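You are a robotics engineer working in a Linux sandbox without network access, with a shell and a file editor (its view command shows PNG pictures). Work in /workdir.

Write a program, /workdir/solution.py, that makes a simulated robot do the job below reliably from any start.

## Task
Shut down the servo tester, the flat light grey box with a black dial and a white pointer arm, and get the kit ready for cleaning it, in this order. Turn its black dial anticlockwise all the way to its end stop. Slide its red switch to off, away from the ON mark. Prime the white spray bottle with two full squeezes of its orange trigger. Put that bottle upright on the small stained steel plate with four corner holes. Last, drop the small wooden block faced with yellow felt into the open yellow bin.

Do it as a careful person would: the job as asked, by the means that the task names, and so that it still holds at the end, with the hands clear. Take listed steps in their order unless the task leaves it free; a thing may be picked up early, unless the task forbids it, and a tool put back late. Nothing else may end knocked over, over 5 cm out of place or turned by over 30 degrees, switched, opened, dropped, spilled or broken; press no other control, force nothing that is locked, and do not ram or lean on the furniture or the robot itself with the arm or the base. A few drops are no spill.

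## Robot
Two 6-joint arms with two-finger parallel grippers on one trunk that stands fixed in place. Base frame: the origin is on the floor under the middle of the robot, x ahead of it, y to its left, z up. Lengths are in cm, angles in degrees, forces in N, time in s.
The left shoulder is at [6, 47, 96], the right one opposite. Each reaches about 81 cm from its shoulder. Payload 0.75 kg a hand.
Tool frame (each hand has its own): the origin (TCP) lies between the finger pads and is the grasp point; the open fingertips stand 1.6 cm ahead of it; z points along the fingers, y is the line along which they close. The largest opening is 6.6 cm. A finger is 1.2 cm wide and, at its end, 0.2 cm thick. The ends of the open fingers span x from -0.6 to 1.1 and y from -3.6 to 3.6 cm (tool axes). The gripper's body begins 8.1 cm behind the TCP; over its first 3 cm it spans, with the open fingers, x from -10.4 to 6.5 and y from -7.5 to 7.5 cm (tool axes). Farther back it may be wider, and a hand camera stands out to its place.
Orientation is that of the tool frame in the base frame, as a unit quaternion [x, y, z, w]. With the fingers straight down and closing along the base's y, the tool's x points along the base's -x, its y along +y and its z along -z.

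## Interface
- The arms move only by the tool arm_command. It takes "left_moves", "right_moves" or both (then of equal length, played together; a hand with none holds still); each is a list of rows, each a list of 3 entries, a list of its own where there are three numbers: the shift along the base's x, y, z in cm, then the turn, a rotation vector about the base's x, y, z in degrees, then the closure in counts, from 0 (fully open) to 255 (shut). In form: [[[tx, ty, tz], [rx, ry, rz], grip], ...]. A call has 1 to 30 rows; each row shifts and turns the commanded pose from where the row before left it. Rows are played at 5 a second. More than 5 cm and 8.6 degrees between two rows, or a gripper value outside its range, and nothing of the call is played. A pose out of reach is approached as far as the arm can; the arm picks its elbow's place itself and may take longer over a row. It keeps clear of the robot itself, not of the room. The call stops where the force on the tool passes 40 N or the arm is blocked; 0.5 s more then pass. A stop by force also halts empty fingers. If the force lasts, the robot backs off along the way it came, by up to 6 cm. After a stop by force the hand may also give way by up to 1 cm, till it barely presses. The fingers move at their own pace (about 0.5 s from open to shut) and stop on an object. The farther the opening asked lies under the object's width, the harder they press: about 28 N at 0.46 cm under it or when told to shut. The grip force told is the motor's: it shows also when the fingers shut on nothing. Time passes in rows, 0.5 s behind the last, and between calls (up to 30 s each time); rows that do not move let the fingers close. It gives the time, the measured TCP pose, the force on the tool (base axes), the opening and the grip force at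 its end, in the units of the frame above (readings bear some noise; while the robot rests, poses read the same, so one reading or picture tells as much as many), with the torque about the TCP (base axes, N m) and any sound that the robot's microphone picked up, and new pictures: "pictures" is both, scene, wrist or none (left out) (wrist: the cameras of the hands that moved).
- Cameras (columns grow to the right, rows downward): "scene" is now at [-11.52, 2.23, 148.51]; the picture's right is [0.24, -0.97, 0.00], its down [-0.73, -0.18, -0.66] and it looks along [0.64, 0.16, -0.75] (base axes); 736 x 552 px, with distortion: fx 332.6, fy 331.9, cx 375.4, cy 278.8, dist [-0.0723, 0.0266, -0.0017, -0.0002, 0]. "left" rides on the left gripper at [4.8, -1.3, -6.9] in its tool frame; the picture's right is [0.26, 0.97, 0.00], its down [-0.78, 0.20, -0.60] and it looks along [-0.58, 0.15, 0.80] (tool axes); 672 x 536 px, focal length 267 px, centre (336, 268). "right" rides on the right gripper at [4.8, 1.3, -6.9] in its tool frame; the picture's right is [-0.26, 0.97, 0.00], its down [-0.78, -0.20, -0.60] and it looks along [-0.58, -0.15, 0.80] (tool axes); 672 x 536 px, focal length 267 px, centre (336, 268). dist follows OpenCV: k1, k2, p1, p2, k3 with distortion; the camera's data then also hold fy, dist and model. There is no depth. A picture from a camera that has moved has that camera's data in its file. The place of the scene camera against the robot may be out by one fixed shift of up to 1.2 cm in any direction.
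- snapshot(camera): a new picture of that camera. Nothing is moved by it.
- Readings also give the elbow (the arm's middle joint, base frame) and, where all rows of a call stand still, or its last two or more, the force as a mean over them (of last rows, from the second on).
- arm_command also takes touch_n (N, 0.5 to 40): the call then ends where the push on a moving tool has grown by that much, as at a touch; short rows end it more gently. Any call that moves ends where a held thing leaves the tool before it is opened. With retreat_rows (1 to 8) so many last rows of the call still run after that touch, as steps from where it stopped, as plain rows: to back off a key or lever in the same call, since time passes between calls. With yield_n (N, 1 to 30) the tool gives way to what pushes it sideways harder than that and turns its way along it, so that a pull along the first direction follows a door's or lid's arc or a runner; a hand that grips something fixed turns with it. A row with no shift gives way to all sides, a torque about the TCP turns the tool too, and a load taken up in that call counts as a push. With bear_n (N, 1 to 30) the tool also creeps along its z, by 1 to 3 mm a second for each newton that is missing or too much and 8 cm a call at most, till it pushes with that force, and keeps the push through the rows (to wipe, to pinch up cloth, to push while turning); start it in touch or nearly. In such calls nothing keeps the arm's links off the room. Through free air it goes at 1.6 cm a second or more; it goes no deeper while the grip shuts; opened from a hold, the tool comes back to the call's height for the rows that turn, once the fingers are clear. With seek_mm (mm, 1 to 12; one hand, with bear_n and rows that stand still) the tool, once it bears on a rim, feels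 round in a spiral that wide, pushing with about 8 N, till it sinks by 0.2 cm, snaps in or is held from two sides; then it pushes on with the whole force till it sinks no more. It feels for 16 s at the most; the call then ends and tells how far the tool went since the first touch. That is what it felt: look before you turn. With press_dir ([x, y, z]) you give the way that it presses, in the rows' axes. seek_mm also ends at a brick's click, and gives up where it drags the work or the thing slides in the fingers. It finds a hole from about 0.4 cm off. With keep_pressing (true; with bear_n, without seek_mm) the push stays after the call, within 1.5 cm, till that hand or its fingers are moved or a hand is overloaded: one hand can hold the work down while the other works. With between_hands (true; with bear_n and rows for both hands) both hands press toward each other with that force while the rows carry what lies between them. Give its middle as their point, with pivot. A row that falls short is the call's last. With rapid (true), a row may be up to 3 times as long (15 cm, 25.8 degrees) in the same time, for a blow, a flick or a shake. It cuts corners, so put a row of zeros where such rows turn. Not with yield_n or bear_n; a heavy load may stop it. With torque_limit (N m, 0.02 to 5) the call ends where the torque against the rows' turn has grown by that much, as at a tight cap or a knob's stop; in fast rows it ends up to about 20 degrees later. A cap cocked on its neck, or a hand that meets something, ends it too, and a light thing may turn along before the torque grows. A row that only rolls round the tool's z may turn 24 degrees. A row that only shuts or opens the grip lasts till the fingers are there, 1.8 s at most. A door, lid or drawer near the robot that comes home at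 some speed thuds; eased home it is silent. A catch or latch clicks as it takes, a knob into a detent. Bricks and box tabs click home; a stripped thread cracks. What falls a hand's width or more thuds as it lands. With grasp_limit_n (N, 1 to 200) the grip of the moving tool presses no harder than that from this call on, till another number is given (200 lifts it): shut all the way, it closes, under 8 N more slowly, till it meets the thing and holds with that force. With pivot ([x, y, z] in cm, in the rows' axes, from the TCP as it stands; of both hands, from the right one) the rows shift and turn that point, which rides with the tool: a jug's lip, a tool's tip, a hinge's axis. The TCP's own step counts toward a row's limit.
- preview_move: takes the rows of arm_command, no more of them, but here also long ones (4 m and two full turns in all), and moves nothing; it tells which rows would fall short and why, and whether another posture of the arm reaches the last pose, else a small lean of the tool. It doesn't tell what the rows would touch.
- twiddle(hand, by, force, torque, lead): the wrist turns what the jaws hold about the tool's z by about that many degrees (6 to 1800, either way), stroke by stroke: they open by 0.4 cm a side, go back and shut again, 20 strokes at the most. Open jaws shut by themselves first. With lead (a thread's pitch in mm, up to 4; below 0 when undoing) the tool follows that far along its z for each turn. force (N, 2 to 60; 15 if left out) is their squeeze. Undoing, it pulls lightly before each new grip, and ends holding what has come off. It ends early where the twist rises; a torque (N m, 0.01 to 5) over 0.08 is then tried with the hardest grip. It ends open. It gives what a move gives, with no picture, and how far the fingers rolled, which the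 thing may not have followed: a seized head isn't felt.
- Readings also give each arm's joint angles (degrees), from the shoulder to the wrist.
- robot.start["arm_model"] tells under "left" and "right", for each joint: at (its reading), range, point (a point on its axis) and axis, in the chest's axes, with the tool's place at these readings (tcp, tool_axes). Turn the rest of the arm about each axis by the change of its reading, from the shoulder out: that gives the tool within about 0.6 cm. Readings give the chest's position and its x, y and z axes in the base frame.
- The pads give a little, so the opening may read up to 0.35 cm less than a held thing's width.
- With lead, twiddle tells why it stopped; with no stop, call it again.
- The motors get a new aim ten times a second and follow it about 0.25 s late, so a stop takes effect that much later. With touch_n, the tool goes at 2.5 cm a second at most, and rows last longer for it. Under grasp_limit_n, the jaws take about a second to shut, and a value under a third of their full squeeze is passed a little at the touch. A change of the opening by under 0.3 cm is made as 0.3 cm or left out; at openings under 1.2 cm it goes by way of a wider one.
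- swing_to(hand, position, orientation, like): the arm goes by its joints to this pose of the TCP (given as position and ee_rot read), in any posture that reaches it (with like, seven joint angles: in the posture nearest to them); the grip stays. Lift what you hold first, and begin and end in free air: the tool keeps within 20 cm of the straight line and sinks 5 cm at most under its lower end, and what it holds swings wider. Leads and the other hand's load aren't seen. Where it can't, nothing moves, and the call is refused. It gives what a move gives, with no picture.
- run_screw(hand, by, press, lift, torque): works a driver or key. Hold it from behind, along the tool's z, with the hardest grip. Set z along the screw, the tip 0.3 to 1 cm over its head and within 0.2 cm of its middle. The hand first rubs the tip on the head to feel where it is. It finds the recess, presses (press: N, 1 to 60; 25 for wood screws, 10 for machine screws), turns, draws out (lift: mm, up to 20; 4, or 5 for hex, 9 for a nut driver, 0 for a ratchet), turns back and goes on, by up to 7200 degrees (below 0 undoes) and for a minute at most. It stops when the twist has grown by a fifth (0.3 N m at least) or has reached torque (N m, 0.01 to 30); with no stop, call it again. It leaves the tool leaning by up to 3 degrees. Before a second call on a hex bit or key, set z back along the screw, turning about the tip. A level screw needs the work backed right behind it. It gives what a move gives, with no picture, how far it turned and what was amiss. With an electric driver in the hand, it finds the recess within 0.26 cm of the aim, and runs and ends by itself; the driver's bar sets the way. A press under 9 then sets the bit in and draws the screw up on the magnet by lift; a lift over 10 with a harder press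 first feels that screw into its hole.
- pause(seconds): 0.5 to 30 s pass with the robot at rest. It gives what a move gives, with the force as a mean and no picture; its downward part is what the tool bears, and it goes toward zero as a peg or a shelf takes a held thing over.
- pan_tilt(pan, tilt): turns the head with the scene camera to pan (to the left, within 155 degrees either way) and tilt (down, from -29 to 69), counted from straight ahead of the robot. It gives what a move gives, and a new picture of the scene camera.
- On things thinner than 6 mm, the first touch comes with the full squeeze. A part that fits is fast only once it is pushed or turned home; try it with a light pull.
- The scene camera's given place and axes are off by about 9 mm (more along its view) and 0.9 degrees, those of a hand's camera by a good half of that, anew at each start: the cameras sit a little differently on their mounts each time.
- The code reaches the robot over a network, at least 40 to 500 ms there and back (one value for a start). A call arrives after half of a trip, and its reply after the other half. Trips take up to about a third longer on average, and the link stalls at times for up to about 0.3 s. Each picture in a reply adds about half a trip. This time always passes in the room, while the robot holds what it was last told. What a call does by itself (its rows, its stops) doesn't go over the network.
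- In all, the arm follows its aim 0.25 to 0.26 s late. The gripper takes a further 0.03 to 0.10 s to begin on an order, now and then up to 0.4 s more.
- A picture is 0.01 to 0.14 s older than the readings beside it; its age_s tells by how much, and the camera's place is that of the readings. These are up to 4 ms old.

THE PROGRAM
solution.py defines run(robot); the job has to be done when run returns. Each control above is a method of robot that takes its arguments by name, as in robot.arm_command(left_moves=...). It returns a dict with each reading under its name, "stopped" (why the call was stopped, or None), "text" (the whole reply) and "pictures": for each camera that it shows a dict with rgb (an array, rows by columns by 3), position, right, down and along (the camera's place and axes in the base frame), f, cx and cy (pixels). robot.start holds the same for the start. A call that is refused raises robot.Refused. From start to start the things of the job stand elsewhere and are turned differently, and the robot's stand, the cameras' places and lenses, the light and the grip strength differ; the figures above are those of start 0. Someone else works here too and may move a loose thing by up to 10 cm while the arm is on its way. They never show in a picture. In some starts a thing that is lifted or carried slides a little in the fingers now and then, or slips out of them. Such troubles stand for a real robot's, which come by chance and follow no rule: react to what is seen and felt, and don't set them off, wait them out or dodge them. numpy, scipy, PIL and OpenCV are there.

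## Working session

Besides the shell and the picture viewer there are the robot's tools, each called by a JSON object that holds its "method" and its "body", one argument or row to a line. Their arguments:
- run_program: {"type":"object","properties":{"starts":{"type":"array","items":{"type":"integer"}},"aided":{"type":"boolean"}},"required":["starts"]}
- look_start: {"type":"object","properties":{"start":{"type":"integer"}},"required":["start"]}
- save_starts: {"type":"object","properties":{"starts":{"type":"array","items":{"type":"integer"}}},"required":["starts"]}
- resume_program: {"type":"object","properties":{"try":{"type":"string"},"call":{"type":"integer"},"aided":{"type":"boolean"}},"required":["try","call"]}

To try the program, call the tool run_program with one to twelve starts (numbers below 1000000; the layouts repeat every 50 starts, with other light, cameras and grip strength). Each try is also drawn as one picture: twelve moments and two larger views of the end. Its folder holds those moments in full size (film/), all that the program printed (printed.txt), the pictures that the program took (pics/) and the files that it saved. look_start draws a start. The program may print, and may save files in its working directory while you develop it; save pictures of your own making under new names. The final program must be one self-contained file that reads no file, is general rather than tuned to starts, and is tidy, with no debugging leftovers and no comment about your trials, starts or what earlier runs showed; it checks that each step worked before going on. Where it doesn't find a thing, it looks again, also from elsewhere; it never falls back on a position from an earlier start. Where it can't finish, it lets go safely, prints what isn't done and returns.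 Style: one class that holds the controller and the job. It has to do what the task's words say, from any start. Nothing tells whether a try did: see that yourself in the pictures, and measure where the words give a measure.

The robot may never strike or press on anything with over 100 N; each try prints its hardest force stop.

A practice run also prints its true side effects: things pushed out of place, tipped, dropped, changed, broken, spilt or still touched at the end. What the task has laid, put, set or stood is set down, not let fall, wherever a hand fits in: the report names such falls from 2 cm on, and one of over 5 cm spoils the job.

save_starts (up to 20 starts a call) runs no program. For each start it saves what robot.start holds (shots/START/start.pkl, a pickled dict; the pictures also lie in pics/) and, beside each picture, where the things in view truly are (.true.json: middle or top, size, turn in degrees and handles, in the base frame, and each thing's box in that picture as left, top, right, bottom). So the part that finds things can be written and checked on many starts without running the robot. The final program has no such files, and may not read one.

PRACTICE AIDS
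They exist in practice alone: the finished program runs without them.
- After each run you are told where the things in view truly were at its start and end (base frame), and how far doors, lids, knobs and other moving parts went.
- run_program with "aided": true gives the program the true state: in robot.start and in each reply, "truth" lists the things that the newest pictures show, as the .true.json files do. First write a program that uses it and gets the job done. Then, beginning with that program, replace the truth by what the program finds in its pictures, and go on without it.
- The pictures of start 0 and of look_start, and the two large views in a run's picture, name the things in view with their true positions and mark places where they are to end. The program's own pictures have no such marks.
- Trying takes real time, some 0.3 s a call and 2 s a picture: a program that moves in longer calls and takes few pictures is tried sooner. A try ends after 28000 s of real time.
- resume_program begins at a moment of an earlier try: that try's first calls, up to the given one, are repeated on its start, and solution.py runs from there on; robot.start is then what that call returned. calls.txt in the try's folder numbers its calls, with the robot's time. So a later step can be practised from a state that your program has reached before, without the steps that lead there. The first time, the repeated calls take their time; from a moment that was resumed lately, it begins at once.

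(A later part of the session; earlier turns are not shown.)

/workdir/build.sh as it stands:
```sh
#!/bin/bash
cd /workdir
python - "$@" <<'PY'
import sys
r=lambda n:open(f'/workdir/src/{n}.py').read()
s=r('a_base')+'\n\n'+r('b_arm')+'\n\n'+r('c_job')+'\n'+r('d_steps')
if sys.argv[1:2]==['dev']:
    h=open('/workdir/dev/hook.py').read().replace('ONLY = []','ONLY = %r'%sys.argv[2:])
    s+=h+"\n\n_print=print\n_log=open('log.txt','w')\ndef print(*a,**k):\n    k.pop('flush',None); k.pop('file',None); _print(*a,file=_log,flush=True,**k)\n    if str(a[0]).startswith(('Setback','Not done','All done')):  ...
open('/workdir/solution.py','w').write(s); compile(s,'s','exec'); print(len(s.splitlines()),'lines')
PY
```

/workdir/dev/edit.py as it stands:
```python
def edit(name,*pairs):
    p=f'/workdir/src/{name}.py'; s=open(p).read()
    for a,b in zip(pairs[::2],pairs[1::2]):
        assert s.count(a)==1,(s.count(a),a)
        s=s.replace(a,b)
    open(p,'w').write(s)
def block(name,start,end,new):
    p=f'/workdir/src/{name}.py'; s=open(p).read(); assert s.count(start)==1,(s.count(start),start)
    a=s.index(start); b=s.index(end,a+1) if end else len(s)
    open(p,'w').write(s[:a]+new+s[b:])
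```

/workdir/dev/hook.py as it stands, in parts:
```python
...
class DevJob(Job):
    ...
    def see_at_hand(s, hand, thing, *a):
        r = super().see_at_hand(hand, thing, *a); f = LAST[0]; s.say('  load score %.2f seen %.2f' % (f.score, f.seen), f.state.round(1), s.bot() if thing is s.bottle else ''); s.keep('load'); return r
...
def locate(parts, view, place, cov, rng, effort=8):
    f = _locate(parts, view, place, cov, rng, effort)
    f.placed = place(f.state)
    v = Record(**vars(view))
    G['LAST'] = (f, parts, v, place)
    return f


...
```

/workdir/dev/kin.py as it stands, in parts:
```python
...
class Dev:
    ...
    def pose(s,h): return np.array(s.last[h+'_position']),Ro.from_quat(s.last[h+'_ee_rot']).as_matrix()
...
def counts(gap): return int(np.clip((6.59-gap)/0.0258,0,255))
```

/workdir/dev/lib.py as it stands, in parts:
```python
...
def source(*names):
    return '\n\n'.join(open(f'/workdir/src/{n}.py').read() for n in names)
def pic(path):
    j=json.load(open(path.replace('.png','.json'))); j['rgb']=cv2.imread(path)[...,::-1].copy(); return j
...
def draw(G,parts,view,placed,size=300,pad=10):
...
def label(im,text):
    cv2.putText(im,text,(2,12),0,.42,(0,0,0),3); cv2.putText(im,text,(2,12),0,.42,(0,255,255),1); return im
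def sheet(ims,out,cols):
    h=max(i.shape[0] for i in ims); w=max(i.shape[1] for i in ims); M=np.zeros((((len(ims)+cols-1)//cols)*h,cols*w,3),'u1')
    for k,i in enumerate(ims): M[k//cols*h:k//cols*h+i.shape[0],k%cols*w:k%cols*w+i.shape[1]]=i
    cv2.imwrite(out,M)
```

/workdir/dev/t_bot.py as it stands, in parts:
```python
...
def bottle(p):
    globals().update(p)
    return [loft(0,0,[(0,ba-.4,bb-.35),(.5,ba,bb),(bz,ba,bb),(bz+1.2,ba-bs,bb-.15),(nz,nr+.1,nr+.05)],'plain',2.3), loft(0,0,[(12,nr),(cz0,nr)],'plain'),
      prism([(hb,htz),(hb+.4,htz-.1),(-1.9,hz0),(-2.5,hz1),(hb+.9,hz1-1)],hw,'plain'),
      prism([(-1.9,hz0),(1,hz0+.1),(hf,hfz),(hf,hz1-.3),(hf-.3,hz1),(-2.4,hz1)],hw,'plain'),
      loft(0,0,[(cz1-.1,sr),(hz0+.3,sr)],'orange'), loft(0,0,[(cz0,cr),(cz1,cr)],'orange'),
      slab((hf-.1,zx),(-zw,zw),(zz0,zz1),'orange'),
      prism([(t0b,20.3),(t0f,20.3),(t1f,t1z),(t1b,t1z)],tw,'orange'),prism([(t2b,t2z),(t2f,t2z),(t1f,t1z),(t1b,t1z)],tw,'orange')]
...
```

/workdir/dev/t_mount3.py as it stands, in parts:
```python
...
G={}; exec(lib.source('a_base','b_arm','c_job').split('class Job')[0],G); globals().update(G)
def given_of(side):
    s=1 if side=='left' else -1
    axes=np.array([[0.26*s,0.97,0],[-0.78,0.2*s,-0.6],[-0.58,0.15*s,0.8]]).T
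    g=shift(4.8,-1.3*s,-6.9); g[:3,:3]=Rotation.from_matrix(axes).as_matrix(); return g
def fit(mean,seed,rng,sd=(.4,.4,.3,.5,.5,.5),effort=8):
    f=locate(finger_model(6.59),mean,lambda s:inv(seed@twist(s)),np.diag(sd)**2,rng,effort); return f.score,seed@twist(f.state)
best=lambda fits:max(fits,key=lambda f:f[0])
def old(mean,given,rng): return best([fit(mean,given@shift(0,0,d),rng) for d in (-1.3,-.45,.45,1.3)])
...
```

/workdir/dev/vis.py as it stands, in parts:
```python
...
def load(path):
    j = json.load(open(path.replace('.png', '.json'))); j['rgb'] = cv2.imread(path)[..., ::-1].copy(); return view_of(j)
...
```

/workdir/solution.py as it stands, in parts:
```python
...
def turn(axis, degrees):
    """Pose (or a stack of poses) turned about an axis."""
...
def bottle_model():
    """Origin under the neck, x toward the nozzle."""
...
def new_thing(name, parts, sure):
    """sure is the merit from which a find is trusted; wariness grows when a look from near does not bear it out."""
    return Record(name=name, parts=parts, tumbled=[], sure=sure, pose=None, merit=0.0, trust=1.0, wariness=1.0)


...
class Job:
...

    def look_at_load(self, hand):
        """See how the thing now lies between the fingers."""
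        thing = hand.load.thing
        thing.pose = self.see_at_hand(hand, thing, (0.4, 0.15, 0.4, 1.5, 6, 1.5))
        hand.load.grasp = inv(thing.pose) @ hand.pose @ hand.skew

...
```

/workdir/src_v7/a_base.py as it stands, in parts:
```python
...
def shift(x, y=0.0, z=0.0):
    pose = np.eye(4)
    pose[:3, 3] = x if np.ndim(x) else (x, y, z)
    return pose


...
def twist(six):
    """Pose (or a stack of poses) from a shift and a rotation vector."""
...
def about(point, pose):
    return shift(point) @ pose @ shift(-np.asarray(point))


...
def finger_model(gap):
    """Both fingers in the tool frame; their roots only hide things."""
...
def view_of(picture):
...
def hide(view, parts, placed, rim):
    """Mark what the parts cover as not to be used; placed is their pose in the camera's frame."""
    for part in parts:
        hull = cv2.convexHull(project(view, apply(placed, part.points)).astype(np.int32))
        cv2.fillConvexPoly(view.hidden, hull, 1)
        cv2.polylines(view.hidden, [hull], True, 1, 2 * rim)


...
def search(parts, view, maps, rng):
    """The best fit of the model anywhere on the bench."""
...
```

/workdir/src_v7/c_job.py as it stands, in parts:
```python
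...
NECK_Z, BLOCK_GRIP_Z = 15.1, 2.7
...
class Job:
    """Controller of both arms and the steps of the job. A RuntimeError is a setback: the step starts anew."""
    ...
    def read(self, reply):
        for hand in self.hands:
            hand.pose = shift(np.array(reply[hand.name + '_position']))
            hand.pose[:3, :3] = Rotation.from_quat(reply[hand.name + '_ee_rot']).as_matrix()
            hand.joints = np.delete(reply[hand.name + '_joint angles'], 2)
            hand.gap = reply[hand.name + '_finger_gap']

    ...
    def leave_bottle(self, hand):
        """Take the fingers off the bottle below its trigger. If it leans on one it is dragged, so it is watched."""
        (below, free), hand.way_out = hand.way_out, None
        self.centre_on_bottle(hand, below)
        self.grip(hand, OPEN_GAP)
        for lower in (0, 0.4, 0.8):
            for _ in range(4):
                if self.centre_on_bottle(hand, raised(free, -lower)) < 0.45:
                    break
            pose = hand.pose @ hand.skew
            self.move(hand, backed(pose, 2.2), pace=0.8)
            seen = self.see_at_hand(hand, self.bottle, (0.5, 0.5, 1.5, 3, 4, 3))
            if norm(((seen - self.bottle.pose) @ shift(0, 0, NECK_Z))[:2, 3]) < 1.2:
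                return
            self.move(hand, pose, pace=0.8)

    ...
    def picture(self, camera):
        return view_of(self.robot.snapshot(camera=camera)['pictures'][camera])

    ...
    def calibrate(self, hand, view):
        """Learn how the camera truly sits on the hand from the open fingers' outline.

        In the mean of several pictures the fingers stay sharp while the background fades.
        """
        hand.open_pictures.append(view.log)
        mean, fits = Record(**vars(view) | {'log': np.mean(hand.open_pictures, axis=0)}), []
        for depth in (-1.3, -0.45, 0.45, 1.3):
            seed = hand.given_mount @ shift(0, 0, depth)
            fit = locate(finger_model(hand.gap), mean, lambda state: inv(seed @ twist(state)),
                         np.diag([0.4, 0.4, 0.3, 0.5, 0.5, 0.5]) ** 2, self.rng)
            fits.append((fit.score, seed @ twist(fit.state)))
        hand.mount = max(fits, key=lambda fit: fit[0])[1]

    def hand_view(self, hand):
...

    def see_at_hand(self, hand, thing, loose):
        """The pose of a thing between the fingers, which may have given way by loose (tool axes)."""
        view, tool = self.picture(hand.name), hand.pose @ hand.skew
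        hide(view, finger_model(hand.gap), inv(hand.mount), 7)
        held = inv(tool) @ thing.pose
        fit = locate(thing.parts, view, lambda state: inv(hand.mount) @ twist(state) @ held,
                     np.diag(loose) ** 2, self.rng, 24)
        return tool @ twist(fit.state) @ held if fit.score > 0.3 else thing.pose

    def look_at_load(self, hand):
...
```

```bash
cd /workdir && cat > dev/t_mount4.py <<'E'
exec(open('/workdir/dev/t_mount3.py').read().split("if __name__")[0])
out=pickle.load(open('/tmp/m3.pkl','rb'))
for a,res in out:
    ref=best([x for r in res.values() for x in r[0]])
    for m in res:
        for sc,p in res[m][0]:
            if norm(p-ref[1])>.5: print(a,m,'%.2f'%sc,p,'ref %.2f'%ref[0],ref[1])
ims=[]
for d,side in (('runs/052_start7105','left'),('runs/050_start43','right'),('runs/052_start7117','left')):
    given=given_of(side); vs=[view_of(lib.pic(f)) for f in sorted(glob.glob(f'{d}/pics/*_{side}.png'))[:2]]
    mean=Record(**vars(vs[0])|{'log':np.mean([v.log for v in vs],axis=0)}); rng=np.random.default_rng(1)
    fits=sorted([fit(mean,given@shift(x,y,dd),rng) for dd in np.linspace(-2,2,9) for x,y in ((0,0),(.6,.6),(-.6,.6),(.6,-.6),(-.6,-.6))],key=lambda f:-f[0])
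    keep=[]
    for sc,m in fits:
        if all(norm((m-k)[:3,3])>.5 for _,k in keep): keep.append((sc,m))
    print(d,[('%.2f'%sc,(inv(given)@m)[:3,3].round(1).tolist()) for sc,m in keep[:3]])
    for sc,m in keep[:2]: ims.append(lib.label(lib.draw(G,finger_model(6.59),mean,inv(m),560,25),'%s %.2f'%(d[-9:],sc)))
lib.sheet(ims,'m.png',2)
E
rm -f m.png; OMP_NUM_THREADS=1 python dev/t_mount4.py
```

```text
('runs/043_start205', 'left') more 0.72 [-0.48 -0.21  1.96] ref 0.73 [-0.34  0.47  0.03]
('runs/043_start205', 'left') more 0.72 [-0.48 -0.21  1.96] ref 0.73 [-0.34  0.47  0.03]
('runs/043_start205', 'left') wide 0.72 [-0.48 -0.22  1.96] ref 0.73 [-0.34  0.47  0.03]
('runs/043_start205', 'left') wide 0.72 [-0.48 -0.22  1.96] ref 0.73 [-0.34  0.47  0.03]
runs/052_start7105 [('0.85', [-0.1, 0.0, 1.8]), ('0.66', [0.3, 0.4, 1.0]), ('0.58', [0.4, 0.6, 0.5])]
runs/050_start43 [('0.91', [0.4, 0.3, 1.5]), ('0.73', [0.2, 0.6, 1.0]), ('0.70', [0.0, 0.8, 0.5])]
runs/052_start7117 [('0.89', [0.9, 0.7, -0.3]), ('0.80', [0.8, 0.0, 1.6]), ('0.73', [0.5, 0.2, 0.8])]
```

View /workdir/m.png

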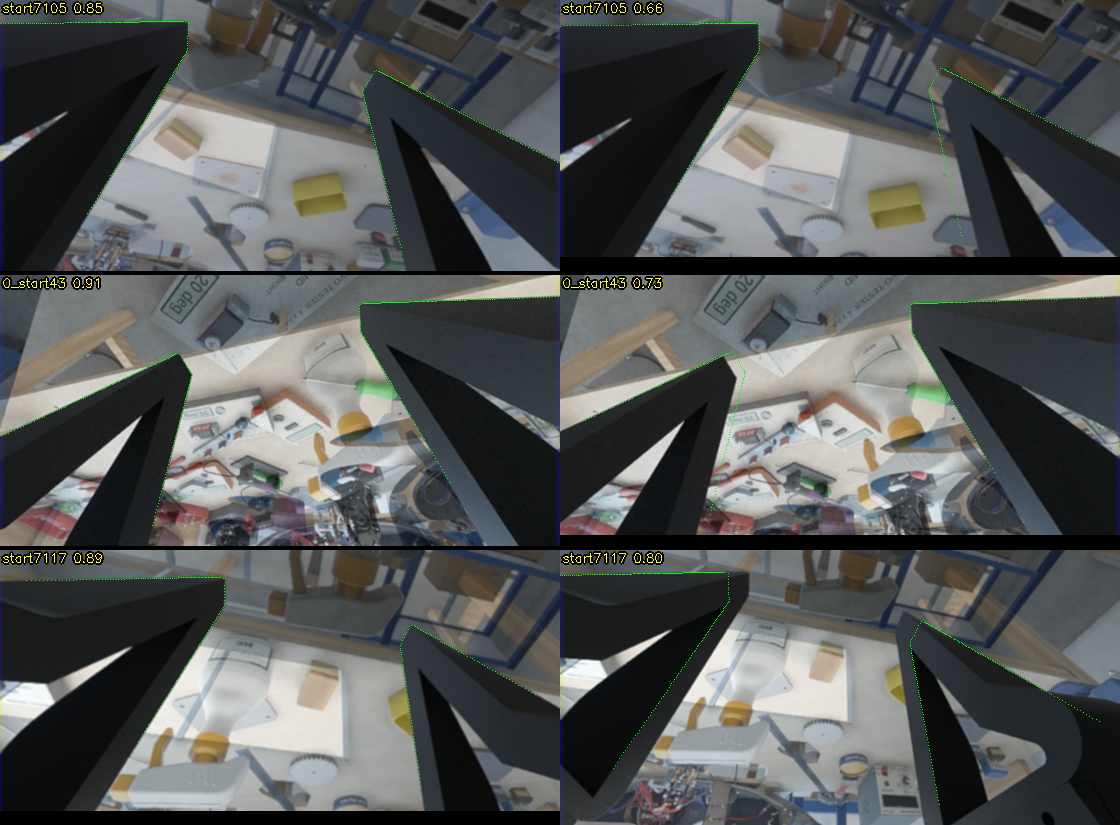

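```bash
cd /workdir && cat dev/edit.py | head -20 && python - <<'E'
import sys; sys.path.insert(0,'dev')
from edit import *
edit('c_job','''        In the mean of several pictures the fingers stay sharp while the background fades.
        """
        hand.open_pictures.append(view.log)
        mean, fits = Record(**vars(view) | {'log': np.mean(hand.open_pictures, axis=0)}), []
        for depth in (-1.3, -0.45, 0.45, 1.3):
            seed = hand.given_mount @ shift(0, 0, depth)
            fit = locate(finger_model(hand.gap), mean, lambda state: inv(seed @ twist(state)),
                         np.diag([0.4, 0.4, 0.3, 0.5, 0.5, 0.5]) ** 2, self.rng)
            fits.append((fit.score, seed @ twist(fit.state)))
        hand.mount = max(fits, key=lambda fit: fit[0])[1]
''','''        In the mean of several pictures the fingers stay sharp while the background fades. Their cut-outs
        resemble their outline as seen from nearer, so of two like fits the farther one counts.
        """
        hand.open_pictures.append(view.log)
        mean, fits = Record(**vars(view) | {'log': np.mean(hand.open_pictures, axis=0)}), []
        known = (inv(hand.given_mount) @ hand.mount)[:3, 3]
        for offset in [known, *product([0], [0], np.linspace(-1.8, 1.8, 9))]:
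            seed = hand.given_mount @ shift(offset)
            fit = locate(finger_model(hand.gap), mean, lambda state: inv(seed @ twist(state)),
                         np.diag([0.45, 0.45, 0.3, 0.5, 0.5, 0.5]) ** 2, self.rng, 16)
            fits.append((fit.score - 0.03 * (offset[2] + fit.state[2]), seed @ twist(fit.state)))
        hand.mount = max(fits, key=lambda fit: fit[0])[1]
''',
'''    def see_at_hand(self, hand, thing, loose):
        """The pose of a thing between the fingers, which may have given way by loose (tool axes)."""
        view, tool = self.picture(hand.name), hand.pose @ hand.skew
        hide(view, finger_model(hand.gap), inv(hand.mount), 7)
        held = inv(tool) @ thing.pose
        fit = locate(thing.parts, view, lambda state: inv(hand.mount) @ twist(state) @ held,
                     np.diag(loose) ** 2, self.rng, 24)
        return tool @ twist(fit.state) @ held if fit.score > 0.3 else thing.pose
''','''    def see_at_hand(self, hand, thing, loose, *guesses):
        """The pose of a thing between the fingers; it may be off its last one, or a guess, by loose (tool axes)."""
        view, tool = self.picture(hand.name), hand.pose @ hand.skew
        hide(view, finger_model(hand.gap), inv(hand.mount), 7)
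        score, seen = 0.3, thing.pose
        for spread, held in product((1, 1.6), inv(tool) @ [thing.pose, *guesses]):
            if spread == 1 or score < 0.42:
                fit = locate(thing.parts, view, lambda state: inv(hand.mount) @ twist(state) @ held,
                             (spread * np.diag(loose)) ** 2, self.rng, int(24 * spread ** 2))
                if fit.score > score:
                    score, seen = fit.score, tool @ twist(fit.state) @ held
        return seen
''',
'''            seen = self.see_at_hand(hand, self.bottle, (0.5, 0.5, 1.5, 3, 4, 3))
''','''            tip = twist(np.r_[0, 0, 0, np.degrees(np.cross(pose[:3, 2], (0, 0, 2.2)) / NECK_Z)])
            dragged = about(self.bottle.pose[:3, 3], tip) @ self.bottle.pose
            seen = self.see_at_hand(hand, self.bottle, (0.5, 0.5, 1.5, 3, 4, 3), dragged)
''')
E
grep -n "self.bottle.pose = \|bottle.pose = " src/*.py; grep -n "def see_at_hand" -A2 dev/hook.py | head -3
```

```text
def edit(name,*pairs):
    p=f'/workdir/src/{name}.py'; s=open(p).read()
    for a,b in zip(pairs[::2],pairs[1::2]):
        assert s.count(a)==1,(s.count(a),a)
        s=s.replace(a,b)
    open(p,'w').write(s)
def block(name,start,end,new):
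    p=f'/workdir/src/{name}.py'; s=open(p).read(); assert s.count(start)==1,(s.count(start),start)
    a=s.index(start); b=s.index(end,a+1) if end else len(s)
    open(p,'w').write(s[:a]+new+s[b:])
src/c_job.py:274:        bottle.pose = level_at(seen @ shift(0, 0, NECK_Z), bottle.pose[2, 3])
94:    def see_at_hand(s, hand, thing, *a):
95-        r = super().see_at_hand(hand, thing, *a); f = LAST[0]; s.say('  load score %.2f seen %.2f' % (f.score, f.seen), f.state.round(1), s.bot() if thing is s.bottle else ''); s.keep('load'); return r
96-    def bot(s):
```

```bash
cd /workdir && cat > dev/t_mount5.py <<'E'
exec(open('/workdir/dev/t_mount3.py').read().split("def job(a)")[0])
exec(lib.source('a_base','b_arm','c_job'),G); Job=G['Job']
def job(a):
    k,d,side=a; given=given_of(side); vs=[view_of(lib.pic(f)) for f in sorted(glob.glob(f'{d}/pics/*_{side}.png'))[:2]]
    j=Job.__new__(Job); j.rng=np.random.default_rng(k); h=Record(gap=6.59,given_mount=given,mount=given,open_pictures=[]); res=[]; t=time.process_time()
    for v in vs: j.calibrate(h,v); res.append((inv(given)@h.mount)[:3,3])
    t=(time.process_time()-t)/len(vs)
    mean=Record(**vars(vs[0])|{'log':np.mean([v.log for v in vs],axis=0)}); rng=np.random.default_rng(k+999)
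    o=[(inv(given)@old(mean,given,rng)[1])[:3,3] for _ in range(2)]
    return a,res,o,t,fit(mean,h.mount,rng,(.05,)*6,1)[0]
if __name__=='__main__':
    runs={re.search(r'start(\d+)',d).group(1):d for d in sorted(glob.glob('runs/*')) if glob.glob(d+'/pics/000_left.png')}
    todo=[(d,s) for d in runs.values() for s in ('left','right')]+[('runs/052_start7117','left')]*20+[('runs/043_start205','left')]*10
    with Pool(2) as P: out=P.map(job,[(k,*a) for k,a in enumerate(todo)])
    print(len(out),'time',np.mean([o[3] for o in out]),'scores',np.percentile([o[4] for o in out],[0,1,5,50]))
    for a,res,o,t,sc in out:
        if max(norm(res[-1]-x) for x in res+o)>.4 or sc<.72: print(a[1][-9:],a[2],'%.2f'%sc,'new',*[r.round(1) for r in res],'old',*[r.round(1) for r in o])
E
OMP_NUM_THREADS=1 timeout 575 python dev/t_mount5.py
```

```text
266 time 1.1504070678157898 scores [0.71 0.8  0.84 0.91]
7_start13 left 0.71 new [-0.5  0.7  0.3] old [-0.5  0.7  0.3] [-0.6  0.7  0.4]
start7117 left 0.89 new [ 1.   0.7 -0.3] [ 1.   0.7 -0.3] old [ 0.9  0.7 -0.3] [0.5 0.2 0.8]
start7117 left 0.89 new [ 0.9  0.7 -0.3] [ 1.   0.7 -0.3] old [0.5 0.2 0.8] [ 0.9  0.7 -0.3]
start7117 left 0.89 new [ 0.9  0.7 -0.3] [ 1.   0.7 -0.3] old [0.5 0.2 0.8] [ 0.9  0.7 -0.3]
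```

```bash
cd /workdir && cat > dev/t_drag.py <<'E'
exec(open('/workdir/dev/t_mount3.py').read().split("def job(a)")[0])
exec(lib.source('a_base','b_arm','c_job'),G); globals().update(G)
p='runs/052_start7117/pics/'; given=given_of('left'); V=lambda n:view_of(lib.pic(p+'%03d_left.png'%n))
for s in range(8):
    j=Job.__new__(Job); j.rng=np.random.default_rng(s); h=Record(name='left',gap=6.59,skew=np.eye(4),given_mount=given,mount=given,open_pictures=[])
    j.calibrate(h,V(0)); b=new_thing('bottle',bottle_model(),.18); b.pose=shift(46.96,7.6,89.5)@turn('z',-99)
    pose=V(152).pose@inv(given); h.pose=V(154).pose@inv(given); j.picture=lambda c:V(154)
    tip=twist(np.r_[0,0,0,np.degrees(np.cross(pose[:3,2],(0,0,2.2))/NECK_Z)]); dragged=about(b.pose[:3,3],tip)@b.pose
    way=lambda seen:((seen-b.pose)@shift(0,0,NECK_Z))[:2,3].round(1)
    print('guess',way(dragged),'with',way(j.see_at_hand(h,b,(.5,.5,1.5,3,4,3),dragged)),'without',way(j.see_at_hand(h,b,(.5,.5,1.5,3,4,3))))
E
OMP_NUM_THREADS=1 python dev/t_drag.py; ./build.sh; awk 'length>120' solution.py | wc -l
```

```text
guess [-2.2 -0.2] with [-2.2 -0.3] without [-2.2 -0.3]
guess [-2.2 -0.2] with [-2.2 -0.3] without [-2.2 -0.3]
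guess [-2.2 -0.2] with [-2.2 -0.3] without [-2.2 -0.3]
guess [-2.2 -0.2] with [-2.3 -0.2] without [-2.2 -0.3]
guess [-2.2 -0.2] with [-2.2 -0.3] without [-2.2 -0.3]
guess [-2.2 -0.2] with [-2.2 -0.3] without [-2.2 -0.3]
guess [-2.2 -0.2] with [-2.2 -0.3] without [-2.2 -0.3]
guess [-2.2 -0.2] with [-2.2 -0.3] without [-2.2 -0.3]
1533 lines
0
```

```bash
cd /workdir && python - <<'E'
import sys; sys.path.insert(0,'dev')
from edit import *
block('c_job','    def see_at_hand','    def look_at_load','''    def see_at_hand(self, hand, thing, loose):
        """The pose of a thing between the fingers, which may have given way by loose (tool axes)."""
        view, tool = self.picture(hand.name), hand.pose @ hand.skew
        hide(view, finger_model(hand.gap), inv(hand.mount), 7)
        held, score, seen = inv(tool) @ thing.pose, 0.3, thing.pose
        for spread, effort in ((1, 24), (1.6, 60), (1, 60)):
            fit = locate(thing.parts, view, lambda state: inv(hand.mount) @ twist(state) @ held,
                         (spread * np.diag(loose)) ** 2, self.rng, effort)
            if fit.score > score:
                score, seen = fit.score, tool @ twist(fit.state) @ held
            if score > 0.42:
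                break
        return seen

''')
edit('c_job','''            tip = twist(np.r_[0, 0, 0, np.degrees(np.cross(pose[:3, 2], (0, 0, 2.2)) / NECK_Z)])
            dragged = about(self.bottle.pose[:3, 3], tip) @ self.bottle.pose
            seen = self.see_at_hand(hand, self.bottle, (0.5, 0.5, 1.5, 3, 4, 3), dragged)
''','''            seen = self.see_at_hand(hand, self.bottle, (0.5, 0.5, 1.5, 3, 4, 3))
''')
E
sed -i "s/'with',way(j.see_at_hand(h,b,(.5,.5,1.5,3,4,3),dragged)),//" dev/t_drag.py; OMP_NUM_THREADS=1 python dev/t_drag.py | sort | uniq -c; ./build.sh; awk 'length>120' solution.py | wc -l; diff final_050.py solution.py
```

```text
      1 guess [-2.2 -0.2] without [-2.2 -0.2]
      6 guess [-2.2 -0.2] without [-2.2 -0.3]
      1 guess [-2.2 -0.2] without [-2.3 -0.2]
1532 lines
0
915c915,916
<         In the mean of several pictures the fingers stay sharp while the background fades.
---
>         In the mean of several pictures the fingers stay sharp while the background fades. Their cut-outs
>         resemble their outline as seen from nearer, so of two like fits the farther one counts.
919,920c920,922
<         for depth in (-1.3, -0.45, 0.45, 1.3):
<             seed = hand.given_mount @ shift(0, 0, depth)
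---
>         known = (inv(hand.given_mount) @ hand.mount)[:3, 3]
>         for offset in [known, *product([0], [0], np.linspace(-1.8, 1.8, 9))]:
>             seed = hand.given_mount @ shift(offset)
922,923c924,925
<                          np.diag([0.4, 0.4, 0.3, 0.5, 0.5, 0.5]) ** 2, self.rng)
<             fits.append((fit.score, seed @ twist(fit.state)))
---
>                          np.diag([0.45, 0.45, 0.3, 0.5, 0.5, 0.5]) ** 2, self.rng, 16)
>             fits.append((fit.score - 0.03 * (offset[2] + fit.state[2]), seed @ twist(fit.state)))
1047,1050c1049,1057
<         held = inv(tool) @ thing.pose
<         fit = locate(thing.parts, view, lambda state: inv(hand.mount) @ twist(state) @ held,
<                      np.diag(loose) ** 2, self.rng, 24)
<         return tool @ twist(fit.state) @ held if fit.score > 0.3 else thing.pose
---
>         held, score, seen = inv(tool) @ thing.pose, 0.3, thing.pose
>         for spread, effort in ((1, 24), (1.6, 60), (1, 60)):
>             fit = locate(thing.parts, view, lambda state: inv(hand.mount) @ twist(state) @ held,
>                          (spread * np.diag(loose)) ** 2, self.rng, effort)
>             if fit.score > score:
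>                 score, seen = fit.score, tool @ twist(fit.state) @ held
>             if score > 0.42:
>                 break
>         return seen
```

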